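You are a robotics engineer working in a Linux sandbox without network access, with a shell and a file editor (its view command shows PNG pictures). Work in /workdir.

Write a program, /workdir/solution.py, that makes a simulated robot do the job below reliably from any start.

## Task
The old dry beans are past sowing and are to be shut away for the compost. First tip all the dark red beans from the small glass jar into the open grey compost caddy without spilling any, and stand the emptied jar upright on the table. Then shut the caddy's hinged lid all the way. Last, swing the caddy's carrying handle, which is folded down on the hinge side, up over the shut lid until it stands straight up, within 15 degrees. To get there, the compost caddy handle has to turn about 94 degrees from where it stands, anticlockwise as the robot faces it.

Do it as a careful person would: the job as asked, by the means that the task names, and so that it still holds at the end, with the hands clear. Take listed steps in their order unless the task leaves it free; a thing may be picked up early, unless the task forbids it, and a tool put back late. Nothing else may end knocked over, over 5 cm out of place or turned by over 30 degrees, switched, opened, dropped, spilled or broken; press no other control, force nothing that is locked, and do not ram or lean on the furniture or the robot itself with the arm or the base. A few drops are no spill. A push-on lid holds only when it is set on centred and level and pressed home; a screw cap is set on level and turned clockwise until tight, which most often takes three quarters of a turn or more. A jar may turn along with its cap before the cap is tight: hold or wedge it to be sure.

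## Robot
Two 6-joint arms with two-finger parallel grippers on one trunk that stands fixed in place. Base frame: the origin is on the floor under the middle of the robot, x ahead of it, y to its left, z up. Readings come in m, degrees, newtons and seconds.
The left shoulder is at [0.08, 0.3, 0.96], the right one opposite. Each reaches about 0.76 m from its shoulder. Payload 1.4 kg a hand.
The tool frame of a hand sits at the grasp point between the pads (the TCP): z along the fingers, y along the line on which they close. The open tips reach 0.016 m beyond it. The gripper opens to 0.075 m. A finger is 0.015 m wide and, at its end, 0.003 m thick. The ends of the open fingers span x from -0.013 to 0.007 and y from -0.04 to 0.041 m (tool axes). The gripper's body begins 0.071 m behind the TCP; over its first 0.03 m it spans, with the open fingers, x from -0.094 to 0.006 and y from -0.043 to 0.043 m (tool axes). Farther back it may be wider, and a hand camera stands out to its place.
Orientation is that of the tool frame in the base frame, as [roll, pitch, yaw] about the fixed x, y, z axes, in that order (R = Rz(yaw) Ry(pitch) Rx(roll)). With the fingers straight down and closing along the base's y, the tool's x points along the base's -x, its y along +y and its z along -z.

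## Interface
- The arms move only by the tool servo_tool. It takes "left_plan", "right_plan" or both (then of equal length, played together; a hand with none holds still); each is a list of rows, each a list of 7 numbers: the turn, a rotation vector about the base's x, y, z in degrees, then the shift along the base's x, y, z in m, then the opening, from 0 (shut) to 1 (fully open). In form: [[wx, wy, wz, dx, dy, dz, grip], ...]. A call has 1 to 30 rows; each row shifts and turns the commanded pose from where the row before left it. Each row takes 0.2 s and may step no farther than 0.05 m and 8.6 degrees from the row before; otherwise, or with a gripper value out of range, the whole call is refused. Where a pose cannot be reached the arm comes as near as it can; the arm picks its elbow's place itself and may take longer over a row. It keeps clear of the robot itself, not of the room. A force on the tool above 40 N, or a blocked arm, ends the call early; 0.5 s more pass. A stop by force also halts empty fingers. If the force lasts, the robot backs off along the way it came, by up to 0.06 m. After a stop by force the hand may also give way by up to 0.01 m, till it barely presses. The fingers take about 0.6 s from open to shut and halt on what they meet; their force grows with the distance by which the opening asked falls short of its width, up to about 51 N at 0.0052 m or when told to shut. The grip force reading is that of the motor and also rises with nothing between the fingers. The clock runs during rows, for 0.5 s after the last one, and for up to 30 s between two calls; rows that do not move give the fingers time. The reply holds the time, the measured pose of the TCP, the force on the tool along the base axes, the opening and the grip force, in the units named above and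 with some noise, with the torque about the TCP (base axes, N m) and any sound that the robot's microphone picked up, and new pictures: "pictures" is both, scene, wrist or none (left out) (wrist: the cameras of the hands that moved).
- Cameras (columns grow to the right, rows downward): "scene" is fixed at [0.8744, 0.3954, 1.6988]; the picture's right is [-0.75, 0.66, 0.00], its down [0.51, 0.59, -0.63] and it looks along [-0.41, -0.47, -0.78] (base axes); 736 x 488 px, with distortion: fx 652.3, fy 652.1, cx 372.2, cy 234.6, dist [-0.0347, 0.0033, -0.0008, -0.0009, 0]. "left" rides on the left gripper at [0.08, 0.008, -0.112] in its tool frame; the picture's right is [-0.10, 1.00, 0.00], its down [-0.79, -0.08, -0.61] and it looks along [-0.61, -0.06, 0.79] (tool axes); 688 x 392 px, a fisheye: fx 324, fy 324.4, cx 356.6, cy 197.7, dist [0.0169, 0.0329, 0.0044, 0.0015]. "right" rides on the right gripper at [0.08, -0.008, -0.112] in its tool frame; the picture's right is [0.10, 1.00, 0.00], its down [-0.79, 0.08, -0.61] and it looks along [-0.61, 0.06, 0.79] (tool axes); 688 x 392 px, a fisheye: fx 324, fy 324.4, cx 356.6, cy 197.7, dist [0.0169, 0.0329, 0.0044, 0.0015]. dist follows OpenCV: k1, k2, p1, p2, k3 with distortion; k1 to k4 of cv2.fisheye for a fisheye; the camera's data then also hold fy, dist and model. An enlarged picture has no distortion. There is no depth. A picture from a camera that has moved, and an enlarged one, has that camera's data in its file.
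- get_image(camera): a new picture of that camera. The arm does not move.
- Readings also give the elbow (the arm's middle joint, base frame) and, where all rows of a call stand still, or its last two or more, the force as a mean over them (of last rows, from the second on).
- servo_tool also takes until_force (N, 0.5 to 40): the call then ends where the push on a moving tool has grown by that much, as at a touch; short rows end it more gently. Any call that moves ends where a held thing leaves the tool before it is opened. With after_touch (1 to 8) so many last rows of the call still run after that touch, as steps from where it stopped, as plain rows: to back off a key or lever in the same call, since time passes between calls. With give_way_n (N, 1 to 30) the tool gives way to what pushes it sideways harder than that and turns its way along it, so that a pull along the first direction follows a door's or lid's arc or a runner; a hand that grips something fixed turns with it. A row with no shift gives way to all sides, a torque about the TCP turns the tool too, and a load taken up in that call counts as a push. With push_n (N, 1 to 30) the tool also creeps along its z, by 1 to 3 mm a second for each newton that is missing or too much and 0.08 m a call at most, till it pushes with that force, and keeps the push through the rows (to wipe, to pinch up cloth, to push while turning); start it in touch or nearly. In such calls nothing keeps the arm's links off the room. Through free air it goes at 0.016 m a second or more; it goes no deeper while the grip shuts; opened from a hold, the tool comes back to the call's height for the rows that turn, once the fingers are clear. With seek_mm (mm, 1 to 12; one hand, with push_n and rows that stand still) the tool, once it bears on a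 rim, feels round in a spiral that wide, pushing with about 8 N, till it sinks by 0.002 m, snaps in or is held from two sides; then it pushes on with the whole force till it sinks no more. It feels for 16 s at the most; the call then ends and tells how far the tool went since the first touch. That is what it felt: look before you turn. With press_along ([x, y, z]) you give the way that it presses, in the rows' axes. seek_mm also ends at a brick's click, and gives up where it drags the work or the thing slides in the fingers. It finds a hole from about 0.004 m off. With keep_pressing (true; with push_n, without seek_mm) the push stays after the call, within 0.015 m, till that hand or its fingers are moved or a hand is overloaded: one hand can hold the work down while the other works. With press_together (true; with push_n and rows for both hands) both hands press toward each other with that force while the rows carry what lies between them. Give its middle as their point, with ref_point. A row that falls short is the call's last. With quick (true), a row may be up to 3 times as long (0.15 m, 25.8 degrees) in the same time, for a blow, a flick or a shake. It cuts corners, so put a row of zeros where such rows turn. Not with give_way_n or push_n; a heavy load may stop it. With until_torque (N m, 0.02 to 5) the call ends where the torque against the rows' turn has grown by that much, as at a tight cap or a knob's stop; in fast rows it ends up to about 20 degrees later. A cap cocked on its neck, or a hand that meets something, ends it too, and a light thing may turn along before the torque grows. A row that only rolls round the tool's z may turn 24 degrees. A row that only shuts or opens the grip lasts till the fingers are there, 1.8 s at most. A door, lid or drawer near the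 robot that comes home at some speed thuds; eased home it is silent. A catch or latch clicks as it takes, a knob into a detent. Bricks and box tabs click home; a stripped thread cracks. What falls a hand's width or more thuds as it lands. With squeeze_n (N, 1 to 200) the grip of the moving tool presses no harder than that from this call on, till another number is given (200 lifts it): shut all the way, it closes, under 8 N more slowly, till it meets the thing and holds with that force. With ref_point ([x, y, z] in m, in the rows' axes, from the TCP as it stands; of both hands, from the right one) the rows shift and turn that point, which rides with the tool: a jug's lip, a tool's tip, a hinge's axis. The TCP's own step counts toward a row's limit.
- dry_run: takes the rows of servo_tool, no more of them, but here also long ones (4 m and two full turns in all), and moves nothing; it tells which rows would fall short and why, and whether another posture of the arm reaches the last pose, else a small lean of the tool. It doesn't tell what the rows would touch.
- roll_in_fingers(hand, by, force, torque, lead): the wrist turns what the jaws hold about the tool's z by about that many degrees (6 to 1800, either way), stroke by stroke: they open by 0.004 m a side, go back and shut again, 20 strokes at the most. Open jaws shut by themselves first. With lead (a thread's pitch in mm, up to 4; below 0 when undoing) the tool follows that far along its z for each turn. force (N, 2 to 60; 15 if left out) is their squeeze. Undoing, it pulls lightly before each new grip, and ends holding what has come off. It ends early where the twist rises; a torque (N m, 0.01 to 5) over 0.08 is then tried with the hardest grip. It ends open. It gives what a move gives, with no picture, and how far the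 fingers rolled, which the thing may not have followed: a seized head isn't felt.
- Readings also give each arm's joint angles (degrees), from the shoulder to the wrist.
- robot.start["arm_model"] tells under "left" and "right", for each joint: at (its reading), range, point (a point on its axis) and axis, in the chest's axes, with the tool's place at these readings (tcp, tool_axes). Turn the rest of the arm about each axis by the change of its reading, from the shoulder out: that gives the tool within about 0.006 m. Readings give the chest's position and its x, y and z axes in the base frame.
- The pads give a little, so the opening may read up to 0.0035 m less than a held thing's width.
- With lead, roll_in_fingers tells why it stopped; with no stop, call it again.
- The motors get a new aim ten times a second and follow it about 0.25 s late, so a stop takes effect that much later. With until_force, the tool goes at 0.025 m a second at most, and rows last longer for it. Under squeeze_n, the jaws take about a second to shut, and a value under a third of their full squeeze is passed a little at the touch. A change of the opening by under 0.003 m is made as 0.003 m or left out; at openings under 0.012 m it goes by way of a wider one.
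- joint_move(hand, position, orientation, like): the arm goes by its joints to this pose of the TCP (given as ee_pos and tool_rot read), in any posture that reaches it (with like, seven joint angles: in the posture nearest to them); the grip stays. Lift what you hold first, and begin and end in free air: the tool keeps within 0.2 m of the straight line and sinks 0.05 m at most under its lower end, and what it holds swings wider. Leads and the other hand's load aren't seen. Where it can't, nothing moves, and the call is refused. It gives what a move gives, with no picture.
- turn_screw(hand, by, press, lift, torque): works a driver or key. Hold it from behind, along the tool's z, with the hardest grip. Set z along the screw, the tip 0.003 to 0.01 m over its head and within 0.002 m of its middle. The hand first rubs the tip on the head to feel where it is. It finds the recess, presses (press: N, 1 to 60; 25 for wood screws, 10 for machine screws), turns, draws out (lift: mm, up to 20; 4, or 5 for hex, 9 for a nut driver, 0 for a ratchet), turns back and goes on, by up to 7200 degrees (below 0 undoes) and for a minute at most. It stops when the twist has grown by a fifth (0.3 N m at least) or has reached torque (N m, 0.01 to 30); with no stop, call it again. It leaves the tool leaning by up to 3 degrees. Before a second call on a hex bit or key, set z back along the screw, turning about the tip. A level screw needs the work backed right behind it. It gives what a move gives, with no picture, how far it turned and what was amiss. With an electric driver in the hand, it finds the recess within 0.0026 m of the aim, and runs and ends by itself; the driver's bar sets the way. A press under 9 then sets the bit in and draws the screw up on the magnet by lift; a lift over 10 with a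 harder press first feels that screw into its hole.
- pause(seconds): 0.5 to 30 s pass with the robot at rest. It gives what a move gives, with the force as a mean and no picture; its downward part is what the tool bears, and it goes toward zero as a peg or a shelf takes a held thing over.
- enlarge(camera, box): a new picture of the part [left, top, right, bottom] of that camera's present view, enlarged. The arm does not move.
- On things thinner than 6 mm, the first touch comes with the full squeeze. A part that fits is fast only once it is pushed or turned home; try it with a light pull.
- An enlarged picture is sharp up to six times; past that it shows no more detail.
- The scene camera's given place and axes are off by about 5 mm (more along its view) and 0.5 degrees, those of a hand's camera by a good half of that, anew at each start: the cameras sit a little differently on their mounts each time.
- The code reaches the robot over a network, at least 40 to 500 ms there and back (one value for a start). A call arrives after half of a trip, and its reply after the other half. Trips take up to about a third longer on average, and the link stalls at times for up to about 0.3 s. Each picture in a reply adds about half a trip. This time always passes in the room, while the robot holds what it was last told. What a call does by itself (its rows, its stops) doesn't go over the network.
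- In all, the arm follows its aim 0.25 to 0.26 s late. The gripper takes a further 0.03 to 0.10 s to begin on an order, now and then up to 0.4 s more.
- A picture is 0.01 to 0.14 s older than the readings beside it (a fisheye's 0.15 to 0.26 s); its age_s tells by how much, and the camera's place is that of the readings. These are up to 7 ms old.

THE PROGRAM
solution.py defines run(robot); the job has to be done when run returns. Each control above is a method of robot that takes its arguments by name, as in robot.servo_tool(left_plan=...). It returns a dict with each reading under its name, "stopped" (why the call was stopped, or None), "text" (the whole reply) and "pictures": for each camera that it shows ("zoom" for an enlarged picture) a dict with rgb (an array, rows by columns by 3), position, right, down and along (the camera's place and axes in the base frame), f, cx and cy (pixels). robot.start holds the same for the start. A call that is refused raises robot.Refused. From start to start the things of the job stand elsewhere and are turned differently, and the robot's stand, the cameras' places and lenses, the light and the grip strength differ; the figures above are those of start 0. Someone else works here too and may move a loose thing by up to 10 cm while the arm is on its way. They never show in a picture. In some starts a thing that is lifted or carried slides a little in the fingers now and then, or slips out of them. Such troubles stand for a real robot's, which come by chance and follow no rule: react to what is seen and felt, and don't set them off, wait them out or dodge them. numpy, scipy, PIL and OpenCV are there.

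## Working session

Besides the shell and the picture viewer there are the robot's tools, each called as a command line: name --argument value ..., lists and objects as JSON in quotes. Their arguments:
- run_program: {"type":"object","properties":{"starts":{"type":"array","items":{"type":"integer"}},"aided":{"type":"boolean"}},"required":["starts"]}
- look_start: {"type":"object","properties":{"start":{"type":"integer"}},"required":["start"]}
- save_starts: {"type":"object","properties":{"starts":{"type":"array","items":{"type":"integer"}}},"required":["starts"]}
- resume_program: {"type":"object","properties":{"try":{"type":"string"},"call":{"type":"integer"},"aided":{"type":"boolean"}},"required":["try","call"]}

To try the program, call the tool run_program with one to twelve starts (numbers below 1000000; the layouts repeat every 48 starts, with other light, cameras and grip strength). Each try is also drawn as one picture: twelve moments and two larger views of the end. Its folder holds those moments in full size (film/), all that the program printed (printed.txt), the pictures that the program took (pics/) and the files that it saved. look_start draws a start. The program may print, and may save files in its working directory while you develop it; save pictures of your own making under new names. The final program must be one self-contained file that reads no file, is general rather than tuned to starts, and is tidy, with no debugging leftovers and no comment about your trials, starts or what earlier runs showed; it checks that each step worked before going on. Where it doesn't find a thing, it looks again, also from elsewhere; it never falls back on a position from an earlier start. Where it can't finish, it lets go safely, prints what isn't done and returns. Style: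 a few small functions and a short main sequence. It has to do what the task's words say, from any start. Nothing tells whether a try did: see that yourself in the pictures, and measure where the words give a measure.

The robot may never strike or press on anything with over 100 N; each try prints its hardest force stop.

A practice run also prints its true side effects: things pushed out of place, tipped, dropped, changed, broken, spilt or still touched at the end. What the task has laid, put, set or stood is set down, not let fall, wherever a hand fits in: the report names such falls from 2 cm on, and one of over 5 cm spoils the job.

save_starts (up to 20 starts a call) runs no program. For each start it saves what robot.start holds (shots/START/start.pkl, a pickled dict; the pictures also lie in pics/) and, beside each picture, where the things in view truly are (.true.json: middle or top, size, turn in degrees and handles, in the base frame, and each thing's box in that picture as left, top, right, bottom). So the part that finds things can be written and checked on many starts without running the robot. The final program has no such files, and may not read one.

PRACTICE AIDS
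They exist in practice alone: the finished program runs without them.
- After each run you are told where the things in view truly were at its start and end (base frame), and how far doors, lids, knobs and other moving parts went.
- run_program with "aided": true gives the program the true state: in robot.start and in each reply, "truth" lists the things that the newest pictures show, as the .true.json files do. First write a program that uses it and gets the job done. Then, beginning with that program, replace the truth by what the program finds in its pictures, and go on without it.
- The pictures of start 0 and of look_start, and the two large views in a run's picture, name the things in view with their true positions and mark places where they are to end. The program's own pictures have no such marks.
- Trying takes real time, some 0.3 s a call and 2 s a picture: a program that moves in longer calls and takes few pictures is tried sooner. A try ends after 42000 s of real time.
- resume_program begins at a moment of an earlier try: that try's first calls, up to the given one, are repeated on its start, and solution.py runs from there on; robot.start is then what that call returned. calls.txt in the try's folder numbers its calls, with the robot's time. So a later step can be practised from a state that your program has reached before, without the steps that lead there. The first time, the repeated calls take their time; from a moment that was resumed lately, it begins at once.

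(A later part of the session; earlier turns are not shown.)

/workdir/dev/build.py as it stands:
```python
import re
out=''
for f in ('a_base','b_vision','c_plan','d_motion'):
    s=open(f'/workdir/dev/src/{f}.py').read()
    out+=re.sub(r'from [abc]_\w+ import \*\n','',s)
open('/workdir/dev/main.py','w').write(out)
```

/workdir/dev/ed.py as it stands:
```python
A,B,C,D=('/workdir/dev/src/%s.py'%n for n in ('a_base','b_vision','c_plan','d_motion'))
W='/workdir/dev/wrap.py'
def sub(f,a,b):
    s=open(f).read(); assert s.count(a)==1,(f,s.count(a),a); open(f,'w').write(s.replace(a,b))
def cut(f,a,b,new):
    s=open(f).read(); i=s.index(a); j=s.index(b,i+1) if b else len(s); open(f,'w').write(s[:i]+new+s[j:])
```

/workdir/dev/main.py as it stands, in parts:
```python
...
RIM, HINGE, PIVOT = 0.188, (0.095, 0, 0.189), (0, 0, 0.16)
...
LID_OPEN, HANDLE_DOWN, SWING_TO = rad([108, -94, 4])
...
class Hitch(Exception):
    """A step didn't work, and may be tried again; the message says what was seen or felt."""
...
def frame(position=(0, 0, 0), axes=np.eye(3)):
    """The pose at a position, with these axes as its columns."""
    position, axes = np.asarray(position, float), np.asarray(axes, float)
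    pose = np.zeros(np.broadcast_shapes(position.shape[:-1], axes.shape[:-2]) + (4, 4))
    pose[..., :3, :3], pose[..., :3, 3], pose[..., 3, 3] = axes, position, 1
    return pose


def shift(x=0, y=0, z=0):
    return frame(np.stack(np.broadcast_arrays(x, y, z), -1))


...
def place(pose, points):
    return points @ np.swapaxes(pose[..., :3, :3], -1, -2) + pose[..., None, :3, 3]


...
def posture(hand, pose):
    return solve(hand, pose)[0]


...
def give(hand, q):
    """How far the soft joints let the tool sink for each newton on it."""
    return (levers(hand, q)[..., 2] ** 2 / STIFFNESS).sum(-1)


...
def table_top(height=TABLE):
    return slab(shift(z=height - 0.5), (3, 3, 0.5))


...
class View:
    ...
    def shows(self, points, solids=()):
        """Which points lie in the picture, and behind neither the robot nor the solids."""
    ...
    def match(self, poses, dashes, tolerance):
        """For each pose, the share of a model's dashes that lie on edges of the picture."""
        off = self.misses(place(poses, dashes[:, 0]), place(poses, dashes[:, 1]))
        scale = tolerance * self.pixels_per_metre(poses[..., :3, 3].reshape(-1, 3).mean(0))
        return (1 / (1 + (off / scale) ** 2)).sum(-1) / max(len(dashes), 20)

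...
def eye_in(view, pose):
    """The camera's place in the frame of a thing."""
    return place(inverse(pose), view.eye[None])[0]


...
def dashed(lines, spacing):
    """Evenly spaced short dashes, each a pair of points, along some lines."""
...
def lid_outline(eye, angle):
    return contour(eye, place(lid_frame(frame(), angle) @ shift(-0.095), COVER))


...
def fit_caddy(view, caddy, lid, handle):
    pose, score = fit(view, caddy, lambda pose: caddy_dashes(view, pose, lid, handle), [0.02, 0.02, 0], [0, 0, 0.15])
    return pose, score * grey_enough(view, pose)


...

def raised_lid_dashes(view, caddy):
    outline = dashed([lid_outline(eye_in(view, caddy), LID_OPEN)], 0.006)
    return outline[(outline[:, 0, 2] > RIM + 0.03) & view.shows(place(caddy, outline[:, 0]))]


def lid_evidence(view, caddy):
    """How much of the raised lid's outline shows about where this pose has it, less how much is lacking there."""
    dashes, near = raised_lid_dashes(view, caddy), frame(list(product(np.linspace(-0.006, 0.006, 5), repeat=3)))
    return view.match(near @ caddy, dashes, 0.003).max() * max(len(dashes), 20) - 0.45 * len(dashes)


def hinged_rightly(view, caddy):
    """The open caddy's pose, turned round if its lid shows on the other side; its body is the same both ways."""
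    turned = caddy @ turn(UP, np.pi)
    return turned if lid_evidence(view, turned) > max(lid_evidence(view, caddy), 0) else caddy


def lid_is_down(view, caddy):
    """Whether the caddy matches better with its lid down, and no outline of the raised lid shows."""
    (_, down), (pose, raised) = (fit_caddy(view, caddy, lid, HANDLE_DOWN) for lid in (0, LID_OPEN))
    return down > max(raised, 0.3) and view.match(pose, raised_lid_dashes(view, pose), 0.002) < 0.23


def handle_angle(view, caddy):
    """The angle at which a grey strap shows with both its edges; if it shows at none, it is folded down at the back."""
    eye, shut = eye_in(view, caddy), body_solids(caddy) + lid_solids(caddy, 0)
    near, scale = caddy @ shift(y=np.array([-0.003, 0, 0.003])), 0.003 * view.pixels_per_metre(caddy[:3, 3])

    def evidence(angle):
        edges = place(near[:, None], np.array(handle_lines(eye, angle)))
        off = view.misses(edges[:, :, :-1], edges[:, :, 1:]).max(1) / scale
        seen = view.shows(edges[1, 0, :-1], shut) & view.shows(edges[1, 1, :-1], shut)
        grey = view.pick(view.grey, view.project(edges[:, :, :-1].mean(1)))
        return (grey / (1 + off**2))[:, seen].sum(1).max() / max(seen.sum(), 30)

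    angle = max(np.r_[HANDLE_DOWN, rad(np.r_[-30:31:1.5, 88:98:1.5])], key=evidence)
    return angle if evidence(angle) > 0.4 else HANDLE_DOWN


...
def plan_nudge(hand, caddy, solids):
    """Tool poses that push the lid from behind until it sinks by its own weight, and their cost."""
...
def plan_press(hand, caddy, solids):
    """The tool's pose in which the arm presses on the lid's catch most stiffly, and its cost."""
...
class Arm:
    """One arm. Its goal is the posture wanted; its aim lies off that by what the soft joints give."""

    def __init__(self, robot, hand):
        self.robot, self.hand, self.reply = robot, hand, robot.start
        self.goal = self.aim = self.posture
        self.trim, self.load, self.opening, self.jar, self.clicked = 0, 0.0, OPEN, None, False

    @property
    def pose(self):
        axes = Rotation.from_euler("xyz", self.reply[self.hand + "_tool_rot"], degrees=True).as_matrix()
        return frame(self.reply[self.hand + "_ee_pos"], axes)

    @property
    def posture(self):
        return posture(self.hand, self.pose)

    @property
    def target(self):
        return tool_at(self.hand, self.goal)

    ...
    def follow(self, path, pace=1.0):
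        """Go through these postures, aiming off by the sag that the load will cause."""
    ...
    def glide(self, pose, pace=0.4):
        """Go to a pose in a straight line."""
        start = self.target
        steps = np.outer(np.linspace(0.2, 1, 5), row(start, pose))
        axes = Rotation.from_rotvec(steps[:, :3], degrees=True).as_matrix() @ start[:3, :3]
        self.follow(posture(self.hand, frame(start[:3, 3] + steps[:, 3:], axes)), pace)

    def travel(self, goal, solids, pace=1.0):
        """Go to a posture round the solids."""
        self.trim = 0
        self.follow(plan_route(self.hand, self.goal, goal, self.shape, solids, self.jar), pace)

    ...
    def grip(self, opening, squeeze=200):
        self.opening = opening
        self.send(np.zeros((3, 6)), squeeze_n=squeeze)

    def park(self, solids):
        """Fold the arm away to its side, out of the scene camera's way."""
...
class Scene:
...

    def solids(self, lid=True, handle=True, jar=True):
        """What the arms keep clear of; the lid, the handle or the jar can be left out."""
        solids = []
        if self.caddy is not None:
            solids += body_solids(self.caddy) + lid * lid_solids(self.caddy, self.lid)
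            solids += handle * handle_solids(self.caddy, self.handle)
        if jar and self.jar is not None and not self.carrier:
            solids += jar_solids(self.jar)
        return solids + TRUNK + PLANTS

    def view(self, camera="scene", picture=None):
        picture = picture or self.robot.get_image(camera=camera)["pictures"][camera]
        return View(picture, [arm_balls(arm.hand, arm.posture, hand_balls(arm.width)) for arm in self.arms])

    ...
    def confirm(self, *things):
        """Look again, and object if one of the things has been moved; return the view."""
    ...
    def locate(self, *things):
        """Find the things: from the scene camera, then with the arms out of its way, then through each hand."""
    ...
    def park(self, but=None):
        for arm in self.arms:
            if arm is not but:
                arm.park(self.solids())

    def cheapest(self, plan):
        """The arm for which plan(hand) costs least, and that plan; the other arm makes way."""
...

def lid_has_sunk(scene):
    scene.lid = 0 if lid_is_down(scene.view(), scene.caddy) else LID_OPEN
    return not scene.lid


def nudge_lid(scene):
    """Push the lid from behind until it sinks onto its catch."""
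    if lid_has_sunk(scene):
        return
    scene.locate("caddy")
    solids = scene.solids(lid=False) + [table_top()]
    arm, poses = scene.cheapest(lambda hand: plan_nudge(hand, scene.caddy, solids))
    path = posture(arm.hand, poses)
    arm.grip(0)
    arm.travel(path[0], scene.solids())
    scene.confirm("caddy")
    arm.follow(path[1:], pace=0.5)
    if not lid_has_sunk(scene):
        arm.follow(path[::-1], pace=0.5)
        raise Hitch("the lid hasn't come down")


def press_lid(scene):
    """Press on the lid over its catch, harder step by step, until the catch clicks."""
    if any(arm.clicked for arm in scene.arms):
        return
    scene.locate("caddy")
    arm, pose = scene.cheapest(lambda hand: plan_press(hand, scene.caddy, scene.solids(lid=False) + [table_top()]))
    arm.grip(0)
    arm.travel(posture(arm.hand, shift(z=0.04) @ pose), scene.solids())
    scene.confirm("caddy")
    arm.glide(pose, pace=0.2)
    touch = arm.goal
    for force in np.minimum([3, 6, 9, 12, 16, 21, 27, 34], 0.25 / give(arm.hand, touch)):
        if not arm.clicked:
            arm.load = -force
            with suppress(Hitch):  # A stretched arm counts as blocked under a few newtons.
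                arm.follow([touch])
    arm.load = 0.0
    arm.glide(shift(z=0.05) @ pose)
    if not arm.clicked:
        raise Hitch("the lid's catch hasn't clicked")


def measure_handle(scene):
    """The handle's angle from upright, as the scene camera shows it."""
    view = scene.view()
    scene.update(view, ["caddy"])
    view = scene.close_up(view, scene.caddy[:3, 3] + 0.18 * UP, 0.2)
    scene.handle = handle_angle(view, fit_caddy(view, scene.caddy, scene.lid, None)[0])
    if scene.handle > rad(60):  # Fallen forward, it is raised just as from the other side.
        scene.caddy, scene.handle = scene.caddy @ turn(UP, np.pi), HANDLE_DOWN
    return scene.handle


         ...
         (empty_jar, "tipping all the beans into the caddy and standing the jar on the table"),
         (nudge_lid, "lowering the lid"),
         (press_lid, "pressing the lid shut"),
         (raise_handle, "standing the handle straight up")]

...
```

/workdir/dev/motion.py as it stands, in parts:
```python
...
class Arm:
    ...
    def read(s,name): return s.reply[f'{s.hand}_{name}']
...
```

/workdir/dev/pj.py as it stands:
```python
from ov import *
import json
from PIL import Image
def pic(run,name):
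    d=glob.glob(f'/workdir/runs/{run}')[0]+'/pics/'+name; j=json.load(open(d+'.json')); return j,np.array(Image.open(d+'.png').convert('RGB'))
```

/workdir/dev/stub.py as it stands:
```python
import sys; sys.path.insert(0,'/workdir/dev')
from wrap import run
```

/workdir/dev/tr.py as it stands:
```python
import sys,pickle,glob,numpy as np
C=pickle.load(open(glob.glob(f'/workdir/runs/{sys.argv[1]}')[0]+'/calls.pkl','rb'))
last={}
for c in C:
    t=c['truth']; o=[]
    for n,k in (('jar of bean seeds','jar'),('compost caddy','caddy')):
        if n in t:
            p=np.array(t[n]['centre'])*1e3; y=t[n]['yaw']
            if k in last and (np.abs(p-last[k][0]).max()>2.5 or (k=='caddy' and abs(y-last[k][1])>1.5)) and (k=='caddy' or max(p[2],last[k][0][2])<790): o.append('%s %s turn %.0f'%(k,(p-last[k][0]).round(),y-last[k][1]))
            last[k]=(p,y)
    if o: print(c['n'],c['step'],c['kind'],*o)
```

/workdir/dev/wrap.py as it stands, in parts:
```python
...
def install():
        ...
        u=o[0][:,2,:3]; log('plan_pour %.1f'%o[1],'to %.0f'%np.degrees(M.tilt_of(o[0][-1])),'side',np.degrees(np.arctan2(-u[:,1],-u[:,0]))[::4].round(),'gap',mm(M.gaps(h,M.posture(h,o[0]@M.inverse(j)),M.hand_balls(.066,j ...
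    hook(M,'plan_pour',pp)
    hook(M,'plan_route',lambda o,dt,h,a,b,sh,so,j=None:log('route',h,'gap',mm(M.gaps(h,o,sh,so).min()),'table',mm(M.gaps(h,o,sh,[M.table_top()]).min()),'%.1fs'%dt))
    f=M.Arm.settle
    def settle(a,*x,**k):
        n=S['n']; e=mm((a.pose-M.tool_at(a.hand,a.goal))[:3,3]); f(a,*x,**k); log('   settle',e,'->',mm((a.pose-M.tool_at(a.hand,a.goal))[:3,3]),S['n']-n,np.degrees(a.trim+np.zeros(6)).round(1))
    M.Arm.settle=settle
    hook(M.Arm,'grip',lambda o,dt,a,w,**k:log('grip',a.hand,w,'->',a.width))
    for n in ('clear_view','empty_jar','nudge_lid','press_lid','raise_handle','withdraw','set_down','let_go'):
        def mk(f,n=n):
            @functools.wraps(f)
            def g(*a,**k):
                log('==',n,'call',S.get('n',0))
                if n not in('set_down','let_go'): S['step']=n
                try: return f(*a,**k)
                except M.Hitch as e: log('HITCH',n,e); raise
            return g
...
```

```bash
cd /workdir/dev; cat > /tmp/e1.py <<'EOF'
from ed import *
sub(B,'''    """Whether the caddy matches better with its lid down, and no outline of the raised lid shows."""''','''    """Whether the caddy matches better with its lid down, and the raised lid's outline is clearly lacking."""''')
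sub(B,'''view.match(pose, raised_lid_dashes(view, pose), 0.002) < 0.23''','''lid_evidence(view, pose) < -3''')
cut(B,'def raised_lid_dashes','def hinged_rightly','''def lid_evidence(view, caddy):
    """How much of the raised lid's outline shows about where this pose has it, less how much is lacking there."""
    outline = dashed([lid_outline(eye_in(view, caddy), LID_OPEN)], 0.006)
    dashes = outline[(outline[:, 0, 2] > RIM + 0.03) & view.shows(place(caddy, outline[:, 0]))]
    near = frame(list(product(np.linspace(-0.006, 0.006, 5), repeat=3)))
    return view.match(near @ caddy, dashes, 0.003).max() * max(len(dashes), 20) - 0.45 * len(dashes)


''')
cut(D,'def nudge_lid','def measure_handle','''def nudge_lid(scene):
    """Push the lid from behind until it sinks onto its catch."""
    scene.locate("caddy")
    solids = scene.solids(lid=False) + [table_top()]
    arm, poses = scene.cheapest(lambda hand: plan_nudge(hand, scene.caddy, solids))
    path = posture(arm.hand, poses)
    arm.grip(0)
    arm.travel(path[0], scene.solids())
    scene.confirm("caddy")
    arm.follow(path[1:], pace=0.5)
    if not lid_has_sunk(scene):  # The hand may be hiding it.
        arm.follow(path[::-1], pace=0.5)
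        scene.park()
        if not lid_has_sunk(scene):
            raise Hitch("the lid hasn't come down")


def press_lid(scene):
    """Press on the lid over its catch, harder step by step, until the catch clicks or the fingers feel no lid."""
    scene.locate("caddy")
    arm, pose = scene.cheapest(lambda hand: plan_press(hand, scene.caddy, scene.solids(lid=False) + [table_top()]))
    arm.grip(0)
    arm.travel(posture(arm.hand, shift(z=0.04) @ pose), scene.solids())
    scene.confirm("caddy")
    arm.glide(pose, pace=0.2)
    touch = arm.goal
    for force in np.minimum([3, 6, 9, 12, 16, 21, 27, 34], 0.25 / give(arm.hand, touch)):
        if arm.clicked:
            break
        if arm.pose[2, 3] < pose[2, 3] - 0.03:
            scene.lid = LID_OPEN
            break
        arm.load = -force
        with suppress(Hitch):  # A stretched arm counts as blocked under a few newtons.
            arm.follow([touch])
    arm.load = 0.0
    arm.glide(shift(z=0.05) @ pose)


def shut_lid(scene):
    """Bring the lid down and press it home."""
    if scene.lid and not lid_has_sunk(scene):
        nudge_lid(scene)
    if not scene.latched:
        press_lid(scene)
    if scene.lid:
        nudge_lid(scene)
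    if not scene.latched:
        raise Hitch("the lid's catch hasn't clicked")


''')
sub(D,'''    def solids(self, lid=True''','''    @property
    def latched(self):
        return any(arm.clicked for arm in self.arms)

    def solids(self, lid=True''')
sub(D,'''         (nudge_lid, "lowering the lid"),
         (press_lid, "pressing the lid shut"),
''','''         (shut_lid, "shutting the lid"),
''')
sub(W,"'nudge_lid','press_lid','raise_handle'","'shut_lid','nudge_lid','press_lid','raise_handle'")
EOF
python /tmp/e1.py && python build.py && awk 'length>120' main.py; cat ld2.py; cat sm.py; ls ../runs/043_start1109; grep -n "" ../runs/043_start1109/calls.txt | sed -n 60,110p | cut -c1-200
```

```text
import pickle,numpy as np
np.set_printoptions(precision=2,suppress=True,linewidth=200)
o=pickle.load(open('/tmp/ld0.pkl','rb'))+pickle.load(open('/tmp/ld1.pkl','rb'))
a=np.array([r[3:] for r in o],float); up=a[:,0]>90; dn=a[:,0]<10
F={'down-raised':a[:,1]-a[:,2],'strict':a[:,3],'evid':a[:,4],'evid/n':a[:,4]/np.maximum(a[:,5],20)+.45,'n':a[:,5],'spread':a[:,6],'nl':a[:,7],'lidgrey':a[:,8]}
print(up.sum(),dn.sum())
for k,f in F.items(): print('%12s'%k,'up',np.nanpercentile(f[up],[0,1,5,50,95,99,100]),'dn',np.nanpercentile(f[dn],[0,1,5,50,95,99,100]))
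old=(a[:,1]>np.maximum(a[:,2],.3))&(a[:,3]<.23); print('old false down',(old&up).sum(),'false up',(~old&dn).sum())
for t in (.35,.4,.45):
    new=(a[:,1]>np.maximum(a[:,2],.3))&(F['evid/n']<t); print(t,(new&up).sum(),(~new&dn).sum())
for r,u in zip(o,up):
    if u and (r[4]>r[5] or r[7]/max(r[8],20)<0.05): print(r[:3],np.array(r[3:]))
"""one-screen digest of a batch: sm.py 026"""
import sys,pickle,glob,re,subprocess,numpy as np
for d in sorted(glob.glob(f'/workdir/runs/{sys.argv[1]}_start*'),key=lambda d:int(d.split('start')[-1])):
    s=int(d.split('start')[-1]); L=open(d+'/log.txt').read()
    f=lambda p:re.findall(p,L)
    mn=lambda v:min(map(float,v)) if v else -1
    res=[np.linalg.norm(np.array(x.split(),float)) for x in f(r'settle .*-> \[([^\]]*)\]')]
    print(f'## {s} (L{s%48}) jar{mn(f(r"sight_jar.* ([0-9.]+)\n")):.2f} cad{mn(f(r"sight_caddy.* ([0-9.]+)\n")):.2f} held{mn(f(r"held: .* ([0-9.]+)\n")):.2f}','pitch',f(r'held: pitch (\S+)'),'empty',f(r'empty_jar \d.* ([0-9.]+)\n'),'rest',f(r'plan_rest (.*)'),'beans',f(r'bean_area (\d+)'),'pour',f(r'plan_pour (\S+)'),'settle max %.0f'%max(res or [0]),'handle',[(a,b) for a,b in f(r'handle (\S+) \S+ true (\S+)')][1:],sep=' ')
    for x in f(r'(HITCH.*|Traceback.*)'): print('   ',x[:150])
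    t=subprocess.run(['python','/workdir/dev/tr.py',d.split('/')[-1]],capture_output=True,text=True).stdout.strip().split('\n')
    t=[re.sub(r' +',' ',x.replace(' servo_tool','').replace('.','')) for x in t if x and (('caddy' in x) or max(abs(float(v)) for v in re.search(r'\[(.*?)\]',x).group(1).split()[:2])>3.5)]
    if t: print('    moved:','; '.join(t))
calls.txt
film
film.png
pics
printed.txt
solution.py
60:60 166.6 s servo_tool
61:61 167.7 s servo_tool
62:62 168.8 s servo_tool
63:63 169.9 s servo_tool
64:64 171.0 s servo_tool
65:65 172.2 s servo_tool
66:66 173.4 s servo_tool
67:67 174.5 s servo_tool
68:68 178.6 s servo_tool
69:69 178.8 s get_image
70:70 180.8 s servo_tool
71:71 183.0 s servo_tool
72:72 183.2 s get_image
73:73 186.1 s servo_tool
74:74 187.2 s servo_tool
75:75 188.4 s servo_tool
76:76 189.6 s servo_tool
77:77 190.7 s servo_tool
78:78 191.8 s servo_tool
79:79 192.9 s servo_tool
80:80 194.0 s servo_tool
81:81 195.1 s servo_tool
82:82 199.2 s servo_tool
83:83 199.4 s get_image
84:84 201.5 s servo_tool
85:85 203.7 s servo_tool
86:86 203.9 s get_image
87:87 206.8 s servo_tool
88:88 207.9 s servo_tool
89:89 209.2 s servo_tool
90:90 210.3 s servo_tool
91:91 211.7 s servo_tool
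92:92 212.8 s servo_tool
93:93 213.9 s servo_tool
94:94 215.0 s servo_tool
95:95 216.1 s servo_tool
96:96 220.2 s servo_tool
97:97 220.4 s get_image
98:98 222.4 s servo_tool
99:99 224.3 s servo_tool
100:100 224.5 s get_image
101:101 227.4 s servo_tool
102:102 228.6 s servo_tool
103:103 229.8 s servo_tool
104:104 231.1 s servo_tool
105:105 232.2 s servo_tool
106:106 233.3 s servo_tool
107:107 234.4 s servo_tool
108:108 235.5 s servo_tool
109:109 236.7 s servo_tool
110:110 240.8 s servo_toolTraceback (most recent call last):
  File "/tmp/e1.py", line 1, in <module>
    from ed import *
ModuleNotFoundError: No module named 'ed'
```

```bash
cd /workdir/dev; cp /tmp/e1.py e1_tmp.py; python e1_tmp.py && python build.py && awk 'length>120' main.py; rm e1_tmp.py; grep -n "def shut_lid" -A 12 main.py
cat > tweak.py <<'EOF'
_f=M.lid_has_sunk; _c=[0]
def _g(scene):
    _c[0]+=1
    if _c[0]==1:
        scene.lid=0; return True
    return _f(scene)
M.lid_has_sunk=_g
EOF
echo "empty_jar raise_handle" > skip.txt; cp stub.py ../solution.py
```

```text
1282:def shut_lid(scene):
1283-    """Bring the lid down and press it home."""
1284-    if scene.lid and not lid_has_sunk(scene):
1285-        nudge_lid(scene)
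1286-    if not scene.latched:
1287-        press_lid(scene)
1288-    if scene.lid:
1289-        nudge_lid(scene)
1290-    if not scene.latched:
1291-        raise Hitch("the lid's catch hasn't clicked")
1292-
1293-
1294-def measure_handle(scene):
```

run_program --starts '[1109,1100,1101,1102,1103]' --aided true

```text
start 1109: the program ran to its end; ended at 82 s after 31 calls; force stops 0; side effects: none; picture: runs/044_start1109/film.png
truly, at the start (base frame, m): jar of bean seeds middle [0.665, -0.083, 0.783], turned 155.0 degrees; compost caddy middle [0.458, 0.184, 0.834], turned 35.0 degrees; patio table top [0.647, 0.173, 0.74], turned -45.0 degrees; compost caddy lid middle [0.384, 0.292, 1.019], turned to 108.0 degrees (shut 0.0, open 108.0); compost caddy handle middle [0.405, 0.262, 0.893], turned to -94.0 degrees (shut -94.0, open 94.0); sponge middle [0.081, 0.456, 0.756]; watering can middle [0.262, 0.601, 0.846], turned 135.0 degrees; garden trowel middle [0.577, 0.428, 0.755], turned -37.0 degrees; leaf stalk middle [0.579, 0.61, 1.02], turned to -0.0 degrees (shut 0.0, open 60.0); elephant ear bulb middle [0.373, 0.788, 0.789], turned 115.0 degrees; elephant ear plant middle [0.707, 0.523, 0.898], turned -45.0 degrees; grey clay pot middle [0.707, 0.524, 0.812], turned -45.0 degrees
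truly, at the end (base frame, m): jar of bean seeds middle [0.665, -0.083, 0.783], turned 155.0 degrees; compost caddy middle [0.458, 0.184, 0.834], turned 35.0 degrees; patio table top [0.647, 0.173, 0.74], turned -45.0 degrees; compost caddy lid middle [0.458, 0.184, 0.935], turned to -0.0 degrees (shut 0.0, open 108.0); compost caddy handle middle [0.405, 0.262, 0.893], turned to -94.0 degrees (shut -94.0, open 94.0); watering can middle [0.262, 0.601, 0.846], turned 135.0 degrees; leaf stalk middle [0.579, 0.61, 1.02], turned to -0.0 degrees (shut 0.0, open 60.0); sponge middle [0.081, 0.456, 0.756]
truly, parts that move: compost caddy lid turns from 0 (shut) to 108 (open) degrees: 108 at the start, -0 to 108 on the way, -0 at the end; compost caddy handle turns from -94 (shut) to 94 (open) degrees: -94 at the start, -94 to -94 on the way, -94 at the end; leaf stalk turns from 0 (shut) to 60 (open) degrees: -0 at the start, -0 to -0 on the way, -0 at the end; leaf stalk turns from 0 (shut) to 60 (open) degrees: 0 at the start, 0 to 0 on the way, 0 at the end; leaf stalk turns from 0 (shut) to 60 (open) degrees: -0 at the start, -0 to -0 on the way, -0 at the end; leaf stalk turns from 0 (shut) to 60 (open) degrees: -0 at the start, -0 to -0 on the way, -0 at the end
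shut_lid: the lid's catch hasn't clicked

start 1100: the program ran to its end; ended at 131 s after 44 calls; force stops 0; side effects: caddy was pushed out of place; picture: runs/044_start1100/film.png
truly, at the start (base frame, m): jar of bean seeds middle [0.634, -0.151, 0.783], turned -110.0 degrees; compost caddy middle [0.608, 0.051, 0.834], turned 65.0 degrees; patio table top [0.78, 0.015, 0.74], turned -90.0 degrees; compost caddy lid middle [0.49, 0.106, 1.019], turned to 108.0 degrees (shut 0.0, open 108.0); compost caddy handle middle [0.523, 0.09, 0.893], turned to -94.0 degrees (shut -94.0, open 94.0); green mixing tub middle [0.61, -0.55, 0.776], turned -90.0 degrees; sponge middle [0.58, 0.615, 0.756]; soil scoop middle [0.78, -0.32, 0.761], turned -80.0 degrees
truly, at the end (base frame, m): jar of bean seeds middle [0.634, -0.151, 0.783], turned -110.0 degrees; compost caddy middle [0.478, 0.022, 0.834], turned 90.0 degrees; patio table top [0.78, 0.015, 0.74], turned -90.0 degrees; compost caddy lid middle [0.479, 0.022, 0.935], turned to -0.0 degrees (shut 0.0, open 108.0); compost caddy handle middle [0.384, 0.022, 0.893], turned to -94.0 degrees (shut -94.0, open 94.0)
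truly, parts that move: compost caddy lid turns from 0 (shut) to 108 (open) degrees: 108 at the start, -0 to 108 on the way, -0 at the end; compost caddy handle turns from -94 (shut) to 94 (open) degrees: -94 at the start, -94 to -94 on the way, -94 at the end; leaf stalk turns from 0 (shut) to 60 (open) degrees: -0 at the start, -0 to -0 on the way, -0 at the end
shut_lid: the caddy has moved
shut_lid: the lid's catch hasn't clicked

start 1101: the program ran to its end; ended at 87 s after 33 calls; force stops 1, the hardest at 40 N; side effects: none; picture: runs/044_start1101/film.png
truly, at the start (base frame, m): jar of bean seeds middle [0.603, -0.203, 0.783], turned -146.0 degrees; compost caddy middle [0.609, 0.027, 0.834], turned 79.0 degrees; patio table top [0.83, -0.035, 0.74], turned -90.0 degrees; compost caddy lid middle [0.481, 0.053, 1.019], turned to 108.0 degrees (shut 0.0, open 108.0); compost caddy handle middle [0.517, 0.046, 0.893], turned to -94.0 degrees (shut -94.0, open 94.0); sponge middle [0.63, 0.565, 0.756]; green mixing tub middle [0.66, -0.6, 0.776], turned -90.0 degrees
truly, at the end (base frame, m): jar of bean seeds middle [0.603, -0.203, 0.783], turned -146.0 degrees; compost caddy middle [0.609, -0.005, 0.834], turned 72.0 degrees; patio table top [0.83, -0.035, 0.74], turned -90.0 degrees; compost caddy lid middle [0.61, -0.005, 0.935], turned to -0.0 degrees (shut 0.0, open 108.0); compost caddy handle middle [0.52, 0.024, 0.893], turned to -94.0 degrees (shut -94.0, open 94.0)
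truly, parts that move: compost caddy lid turns from 0 (shut) to 108 (open) degrees: 108 at the start, -0 to 108 on the way, -0 at the end; compost caddy handle turns from -94 (shut) to 94 (open) degrees: -94 at the start, -94 to -94 on the way, -94 at the end
shut_lid: the lid's catch hasn't clicked

start 1102: the program ran to its end; ended at 92 s after 34 calls; force stops 0; side effects: none; picture: runs/044_start1102/film.png
truly, at the start (base frame, m): jar of bean seeds middle [0.743, -0.107, 0.783], turned 141.0 degrees; compost caddy middle [0.559, -0.016, 0.834], turned 48.0 degrees; patio table top [0.682, 0.138, 0.74], turned -45.0 degrees; compost caddy lid middle [0.461, 0.071, 1.019], turned to 108.0 degrees (shut 0.0, open 108.0); compost caddy handle middle [0.489, 0.047, 0.893], turned to -94.0 degrees (shut -94.0, open 94.0); garden trowel middle [0.612, 0.393, 0.755], turned -37.0 degrees; watering can middle [0.297, 0.566, 0.846], turned 135.0 degrees; sponge middle [0.117, 0.421, 0.756]; leaf stalk middle [0.615, 0.575, 1.02], turned to -0.0 degrees (shut 0.0, open 60.0); elephant ear plant middle [0.743, 0.488, 0.898], turned -45.0 degrees; grey clay pot middle [0.742, 0.488, 0.812], turned -45.0 degrees
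truly, at the end (base frame, m): jar of bean seeds middle [0.743, -0.107, 0.783], turned 141.0 degrees; compost caddy middle [0.561, -0.015, 0.834], turned 49.0 degrees; patio table top [0.682, 0.138, 0.74], turned -45.0 degrees; compost caddy lid middle [0.561, -0.016, 0.935], turned to -0.0 degrees (shut 0.0, open 108.0); compost caddy handle middle [0.49, 0.046, 0.893], turned to -94.0 degrees (shut -94.0, open 94.0); watering can middle [0.297, 0.566, 0.846], turned 135.0 degrees; sponge middle [0.117, 0.421, 0.756]; leaf stalk middle [0.615, 0.575, 1.02], turned to -0.0 degrees (shut 0.0, open 60.0)
truly, parts that move: compost caddy lid turns from 0 (shut) to 108 (open) degrees: 108 at the start, -0 to 108 on the way, -0 at the end; compost caddy handle turns from -94 (shut) to 94 (open) degrees: -94 at the start, -94 to -94 on the way, -94 at the end; leaf stalk turns from 0 (shut) to 60 (open) degrees: -0 at the start, -0 to -0 on the way, -0 at the end
shut_lid: the lid's catch hasn't clicked

start 1103: the program ran to its end; ended at 86 s after 37 calls; force stops 0; side effects: none; picture: runs/044_start1103/film.png
truly, at the start (base frame, m): jar of bean seeds middle [0.496, -0.244, 0.783], turned -168.0 degrees; compost caddy middle [0.51, 0.174, 0.834], turned 164.0 degrees; patio table top [0.63, 0.065, 0.74], turned -90.0 degrees; compost caddy lid middle [0.474, 0.049, 1.019], turned to 108.0 degrees (shut 0.0, open 108.0); compost caddy handle middle [0.484, 0.084, 0.893], turned to -94.0 degrees (shut -94.0, open 94.0); green mixing tub middle [0.46, -0.5, 0.776], turned -90.0 degrees; soil scoop middle [0.63, -0.27, 0.761], turned -80.0 degrees; monstera plant label middle [0.72, -0.29, 0.741], turned -86.0 degrees; money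 tree plant label middle [0.755, -0.29, 0.741], turned -91.0 degrees; ball of twine middle [0.7, -0.54, 0.768], turned -90.0 degrees; sponge middle [0.43, 0.665, 0.756]; alocasia plant label middle [0.79, -0.29, 0.741], turned -96.0 degrees
truly, at the end (base frame, m): jar of bean seeds middle [0.496, -0.244, 0.783], turned -168.0 degrees; compost caddy middle [0.51, 0.174, 0.834], turned 164.0 degrees; patio table top [0.63, 0.065, 0.74], turned -90.0 degrees; compost caddy lid middle [0.51, 0.175, 0.935], turned to -0.0 degrees (shut 0.0, open 108.0); compost caddy handle middle [0.484, 0.084, 0.893], turned to -94.0 degrees (shut -94.0, open 94.0)
truly, parts that move: compost caddy lid turns from 0 (shut) to 108 (open) degrees: 108 at the start, -0 to 108 on the way, -0 at the end; compost caddy handle turns from -94 (shut) to 94 (open) degrees: -94 at the start, -94 to -94 on the way, -94 at the end; leaf stalk turns from 0 (shut) to 60 (open) degrees: -0 at the start, -0 to -0 on the way, -0 at the end; leaf stalk turns from 0 (shut) to 60 (open) degrees: 0 at the start, 0 to 0 on the way, 0 at the end; leaf stalk turns from 0 (shut) to 60 (open) degrees: 0 at the start, 0 to 0 on the way, 0 at the end; leaf stalk turns from 0 (shut) to 60 (open) degrees: 0 at the start, 0 to 0 on the way, 0 at the end; leaf stalk turns from 0 (shut) to 60 (open) degrees: -0 at the start, -0 to -0 on the way, -0 at the end; leaf stalk turns from 0 (shut) to 60 (open) degrees: 0 at the start, 0 to 0 on the way, 0 at the end
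shut_lid: the lid's catch hasn't clicked
```

```bash
cd /workdir/dev; : > tweak.py; : > skip.txt; cat ld.py; python ld2.py
```

```text
"""features for lid up / down"""
from pj import *
import os
part=int(sys.argv[1]); out=[]
GRID=np.array([[x,y,RIM+.012] for x in np.linspace(-.06,.06,5) for y in np.linspace(-.07,.07,5)])
LG=np.array([[-a,y,.005] for a in np.linspace(.06,.17,5) for y in np.linspace(-.08,.08,5)])
def feats(v,c):
    (pd,down),(pr,raised)=(fit_caddy(v,c,l,HANDLE_DOWN) for l in (0,LID_OPEN))
    d=raised_lid_dashes(v,pr); n=len(d)
    g=place(pd,GRID); g=g[v.shows(g)]; L=v.pick(v.light,v.project(g))
    lg=place(lid_frame(pr,LID_OPEN),LG); lg=lg[v.shows(lg)]
    return [down,raised,v.match(pr,d,.002),lid_evidence(v,pr),n,np.ptp(np.percentile(L,[10,90])) if len(L)>3 else np.nan,len(L),v.pick(v.grey,v.project(lg)).mean() if len(lg) else np.nan,len(lg)]
ds=sorted(glob.glob('/workdir/runs/03[2-9]_start*')+glob.glob('/workdir/runs/04*_start*'))
for i,d in enumerate(ds):
    if i%2!=part or not os.path.exists(d+'/rec.pkl'): continue
    for r in pickle.load(open(d+'/rec.pkl','rb')):
        if r['camera']!='scene' or r['picture'].get('dist') is None or r['caddy'] is None or 'compost caddy' not in r['truth']: continue
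        if not(r['step'] in('nudge_lid','press_lid') or r['step']=='empty_jar' and r['held'] is not None): continue
        e=row(tcad(r),r['caddy'])
        if np.linalg.norm(e[3:])>.04 or abs(e[2])>10: continue
        out.append((d[14:],r['n'],r['step'],r['truth']['compost caddy lid']['now'],*feats(mk(r),r['caddy'])))
if part==0:
    for nm in ('009_scene','068_scene','069_scene'):
        j,rgb=pic('043_start1109',nm); out.append(('1109',nm,'nudge_lid',108,*feats(View({**j,'rgb':rgb},[]),standing(.44,.19,rad(124)))))
pickle.dump(out,open(f'/tmp/ld{part}.pkl','wb'))
312 225
 down-raised up [-0.37 -0.25 -0.21 -0.06  0.06  0.14  0.17] dn [0.03 0.04 0.08 0.15 0.23 0.25 0.25]
      strict up [0.1  0.23 0.34 0.64 0.82 0.86 0.88] dn [0.   0.   0.01 0.05 0.18 0.34 0.49]
        evid up [ 1.16  6.08  9.08 30.43 38.36 39.39 39.96] dn [-36.64 -35.83 -32.51 -20.76  -3.03   6.35   8.42]
      evid/n up [0.46 0.52 0.58 0.82 0.9  0.92 0.92] dn [0.01 0.02 0.04 0.14 0.39 0.67 0.7 ]
           n up [ 6.   44.11 53.55 84.   86.   86.89 87.  ] dn [18.   22.16 41.2  69.   85.   86.   86.  ]
      spread up [0.05 0.13 0.29 0.54 1.11 1.18 1.25] dn [0.   0.   0.03 0.07 0.23 0.56 0.68]
          nl up [ 5.  9. 16. 25. 25. 25. 25.] dn [ 0.    1.68 13.   25.   25.   25.   25.  ]
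     lidgrey up [0.61 0.65 0.82 1.   1.   1.   1.  ] dn [0.   0.   0.   0.47 1.   1.   1.  ]
old false down 3 false up 8
0.35 0 15
0.4 0 11
0.45 0 6
('032_start115', 27, 'empty_jar') [108.     0.6    0.6    0.61  22.25  60.     0.43  25.     0.75  19.  ]
('032_start115', 54, 'nudge_lid') [108.     0.58   0.56   0.51  34.71  86.     0.91  25.     1.    25.  ]
('033_start107', 77, 'nudge_lid') [108.     0.57   0.57   0.73  38.61  85.     0.58  25.     1.    25.  ]
('033_start115', 31, 'empty_jar') [108.     0.6    0.6    0.62  22.25  62.     0.42  25.     0.72  19.  ]
('033_start115', 53, 'nudge_lid') [108.     0.6    0.59   0.51  36.48  86.     1.05  25.     1.    25.  ]
('033_start115', 54, 'nudge_lid') [108.     0.6    0.59   0.52  36.65  86.     1.05  25.     1.    25.  ]
('033_start115', 57, 'nudge_lid') [108.     0.6    0.58   0.5   36.09  86.     1.05  25.     1.    25.  ]
('033_start136', 27, 'empty_jar') [108.     0.55   0.53   0.66  23.71  66.     0.64  24.     1.    22.  ]
('033_start136', 48, 'nudge_lid') [108.     0.58   0.55   0.57  26.9   84.     0.36  25.     1.    25.  ]
('033_start136', 49, 'nudge_lid') [108.     0.57   0.54   0.63  29.6   84.     0.35  25.     1.    25.  ]
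('033_start136', 54, 'nudge_lid') [108.     0.56   0.52   0.65  29.89  84.     0.37  25.     1.    25.  ]
('033_start145', 57, 'nudge_lid') [108.     0.52   0.52   0.52  34.39  86.     0.87  25.     1.    25.  ]
('038_start292', 58, 'empty_jar') [108.     0.57   0.55   0.49  33.43  79.     0.62  25.     1.    21.  ]
('038_start292', 83, 'nudge_lid') [108.     0.56   0.55   0.51  32.39  86.     1.01  25.     1.    25.  ]
('040_start304', 28, 'empty_jar') [108.     0.49   0.46   0.39  12.82  50.     0.47  24.     1.     7.  ]
('040_start304', 51, 'nudge_lid') [108.     0.64   0.53   0.45   8.98  85.     0.28  13.     1.    25.  ]
('040_start304', 52, 'nudge_lid') [108.     0.65   0.54   0.45   8.57  85.     0.29  13.     1.    25.  ]
('040_start304', 57, 'nudge_lid') [108.     0.54   0.47   0.31  16.3   85.     0.43  25.     1.    25.  ]
('040_start308', 57, 'empty_jar') [108.     0.47   0.44   0.3   11.2   74.     0.52  15.     1.    19.  ]
('040_start308', 79, 'nudge_lid') [108.     0.63   0.46   0.34   9.69  84.     0.5   23.     1.    25.  ]
('040_start308', 80, 'nudge_lid') [108.     0.64   0.47   0.35   9.04  84.     0.5   23.     1.    25.  ]
('040_start308', 86, 'nudge_lid') [108.     0.54   0.45   0.3    8.85  84.     0.67  25.     1.    25.  ]
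('041_start313', 50, 'nudge_lid') [108.     0.55   0.54   0.47  20.79  85.     0.57  25.     1.    25.  ]
('041_start313', 51, 'nudge_lid') [108.     0.55   0.52   0.47  21.07  85.     0.56  25.     1.    25.  ]
('041_start313', 56, 'nudge_lid') [108.     0.54   0.52   0.46  16.99  85.     0.59  25.     1.    25.  ]
('041_start321', 53, 'nudge_lid') [108.     0.43   0.43   0.42   8.72  72.     0.35  19.     1.    20.  ]
('041_start321', 57, 'nudge_lid') [108.     0.34   0.44   0.28   1.16  85.     0.34  25.     1.    25.  ]
('1109', '009_scene', 'nudge_lid') [108.     0.53   0.48   0.23   7.08  84.     0.36  25.     1.    25.  ]
('1109', '068_scene', 'nudge_lid') [108.     0.55   0.49   0.2   10.53  84.     0.34  25.     1.    25.  ]
('1109', '069_scene', 'nudge_lid') [108.     0.54   0.48   0.2    9.18  84.     0.34  25.     1.    25.  ]
('032_start169', 32, 'empty_jar') [108.     0.5    0.44   0.23   8.    76.     0.45  23.     0.98  23.  ]
('032_start169', 55, 'nudge_lid') [108.     0.46   0.46   0.37   7.37  85.     0.3   20.     1.    25.  ]
('032_start169', 60, 'nudge_lid') [108.     0.5    0.45   0.3    2.21  85.     0.32  25.     1.    25.  ]
('032_start94', 28, 'empty_jar') [108.     0.46   0.45   0.48  12.09  53.     0.57  23.     1.    18.  ]
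('032_start94', 53, 'nudge_lid') [108.     0.48   0.43   0.31  13.28  84.     0.58  25.     1.    25.  ]
('032_start94', 58, 'nudge_lid') [108.     0.49   0.43   0.31  11.74  84.     0.61  25.     1.    25.  ]
('033_start135', 51, 'nudge_lid') [108.     0.51   0.48   0.39  18.56  87.     0.93  25.     1.    25.  ]
('033_start135', 52, 'nudge_lid') [108.     0.51   0.47   0.39  19.84  87.     0.9   25.     1.    25.  ]
('033_start135', 57, 'nudge_lid') [108.     0.51   0.48   0.42  19.04  87.     0.98  25.     1.    25.  ]
('036_start150', 60, 'empty_jar') [108.     0.51   0.5    0.34   9.41  53.     0.29  25.     1.    13.  ]
('036_start166', 60, 'empty_jar') [108.     0.48   0.47   0.48  24.07  71.     0.6   18.     1.    23.  ]
('036_start212', 57, 'empty_jar') [108.     0.58   0.52   0.33  17.93  81.     0.54  22.     1.    25.  ]
('037_start245', 29, 'empty_jar') [108.     0.46   0.45   0.33  13.61  42.     0.36  16.     1.     3.  ]
('037_start245', 74, 'empty_jar') [108.     0.45   0.45   0.3   13.39  44.     0.42  18.     1.     3.  ]
('038_start291', 53, 'empty_jar') [108.     0.56   0.52   0.5   21.3   62.     0.45  25.     0.86  20.  ]
('038_start291', 75, 'nudge_lid') [108.     0.56   0.5    0.45  31.01  85.     0.89  25.     1.    25.  ]
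('038_start291', 76, 'nudge_lid') [108.     0.55   0.5    0.49  29.65  85.     0.89  25.     1.    25.  ]
('038_start291', 79, 'nudge_lid') [108.     0.56   0.51   0.49  30.64  85.     0.88  25.     1.    25.  ]
('038_start293', 52, 'nudge_lid') [108.     0.63   0.49   0.62  22.59  84.     0.13   9.     1.    25.  ]
('038_start293', 53, 'nudge_lid') [108.     0.63   0.51   0.62  22.27  84.     0.13   9.     1.    25.  ]
('041_start312', 63, 'empty_jar') [108.     0.56   0.53   0.36  14.32  66.     0.59  16.     1.    21.  ]
('041_start312', 85, 'nudge_lid') [108.     0.54   0.42   0.38  18.74  85.     0.22  17.     1.    25.  ]
('041_start312', 86, 'nudge_lid') [108.     0.56   0.4    0.39  18.71  85.     0.22  17.     1.    25.  ]
('041_start312', 92, 'nudge_lid') [108.     0.59   0.51   0.34  19.84  85.     0.54  25.     1.    25.  ]
('041_start320', 76, 'nudge_lid') [108.     0.57   0.56   0.78  34.57  85.     0.5   25.     1.    25.  ]
('041_start320', 81, 'nudge_lid') [108.     0.56   0.55   0.69  30.14  85.     0.51  25.     1.    25.  ]
('042_start330', 52, 'nudge_lid') [108.     0.52   0.49   0.48  25.73  85.     0.8   25.     1.    25.  ]
('042_start330', 53, 'nudge_lid') [108.     0.53   0.51   0.48  26.56  85.     0.8   25.     1.    25.  ]
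('042_start330', 57, 'nudge_lid') [108.     0.52   0.51   0.48  25.01  85.     0.8   25.     1.    25.  ]
('042_start334', 55, 'nudge_lid') [108.     0.64   0.58   0.53  21.25  80.     0.05   5.     1.    25.  ]
('042_start334', 56, 'nudge_lid') [108.     0.58   0.58   0.52  20.16  81.     0.06   5.     1.    25.  ]
('042_start334', 61, 'nudge_lid') [108.     0.54   0.53   0.4   22.74  84.     0.38  25.     1.    25.  ]
```

```bash
cd /workdir/dev; cat > e1_tmp.py <<'EOF'
from ed import *
cut(B,'def lid_is_down','def handle_angle','''def lid_is_down(view, caddy, expected=False):
    """Whether the caddy matches better with its lid down and the raised lid is lacking; clearly so, unless expected."""
    (_, down), (pose, raised) = (fit_caddy(view, caddy, lid, HANDLE_DOWN) for lid in (0, LID_OPEN))
    return down > max(raised, 0.3) and lid_evidence(view, pose) < (0 if expected else -7)


''')
sub(D,'''def lid_has_sunk(scene):
    scene.lid = 0 if lid_is_down(scene.view(), scene.caddy) else LID_OPEN''','''def lid_has_sunk(scene, expected=True):
    scene.lid = 0 if lid_is_down(scene.view(), scene.caddy, expected) else LID_OPEN''')
sub(D,'''    if scene.lid and not lid_has_sunk(scene):''','''    if scene.lid and not lid_has_sunk(scene, expected=False):''')
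EOF
python e1_tmp.py && python build.py && awk 'length>120' main.py; rm e1_tmp.py; python -c "import ast;ast.parse(open('main.py').read())"; python -m pyflakes main.py 2>&1 | head; cp main.py ../solution.py; cp -r src src_045
```

```text
python3.13: No module named pyflakes
```

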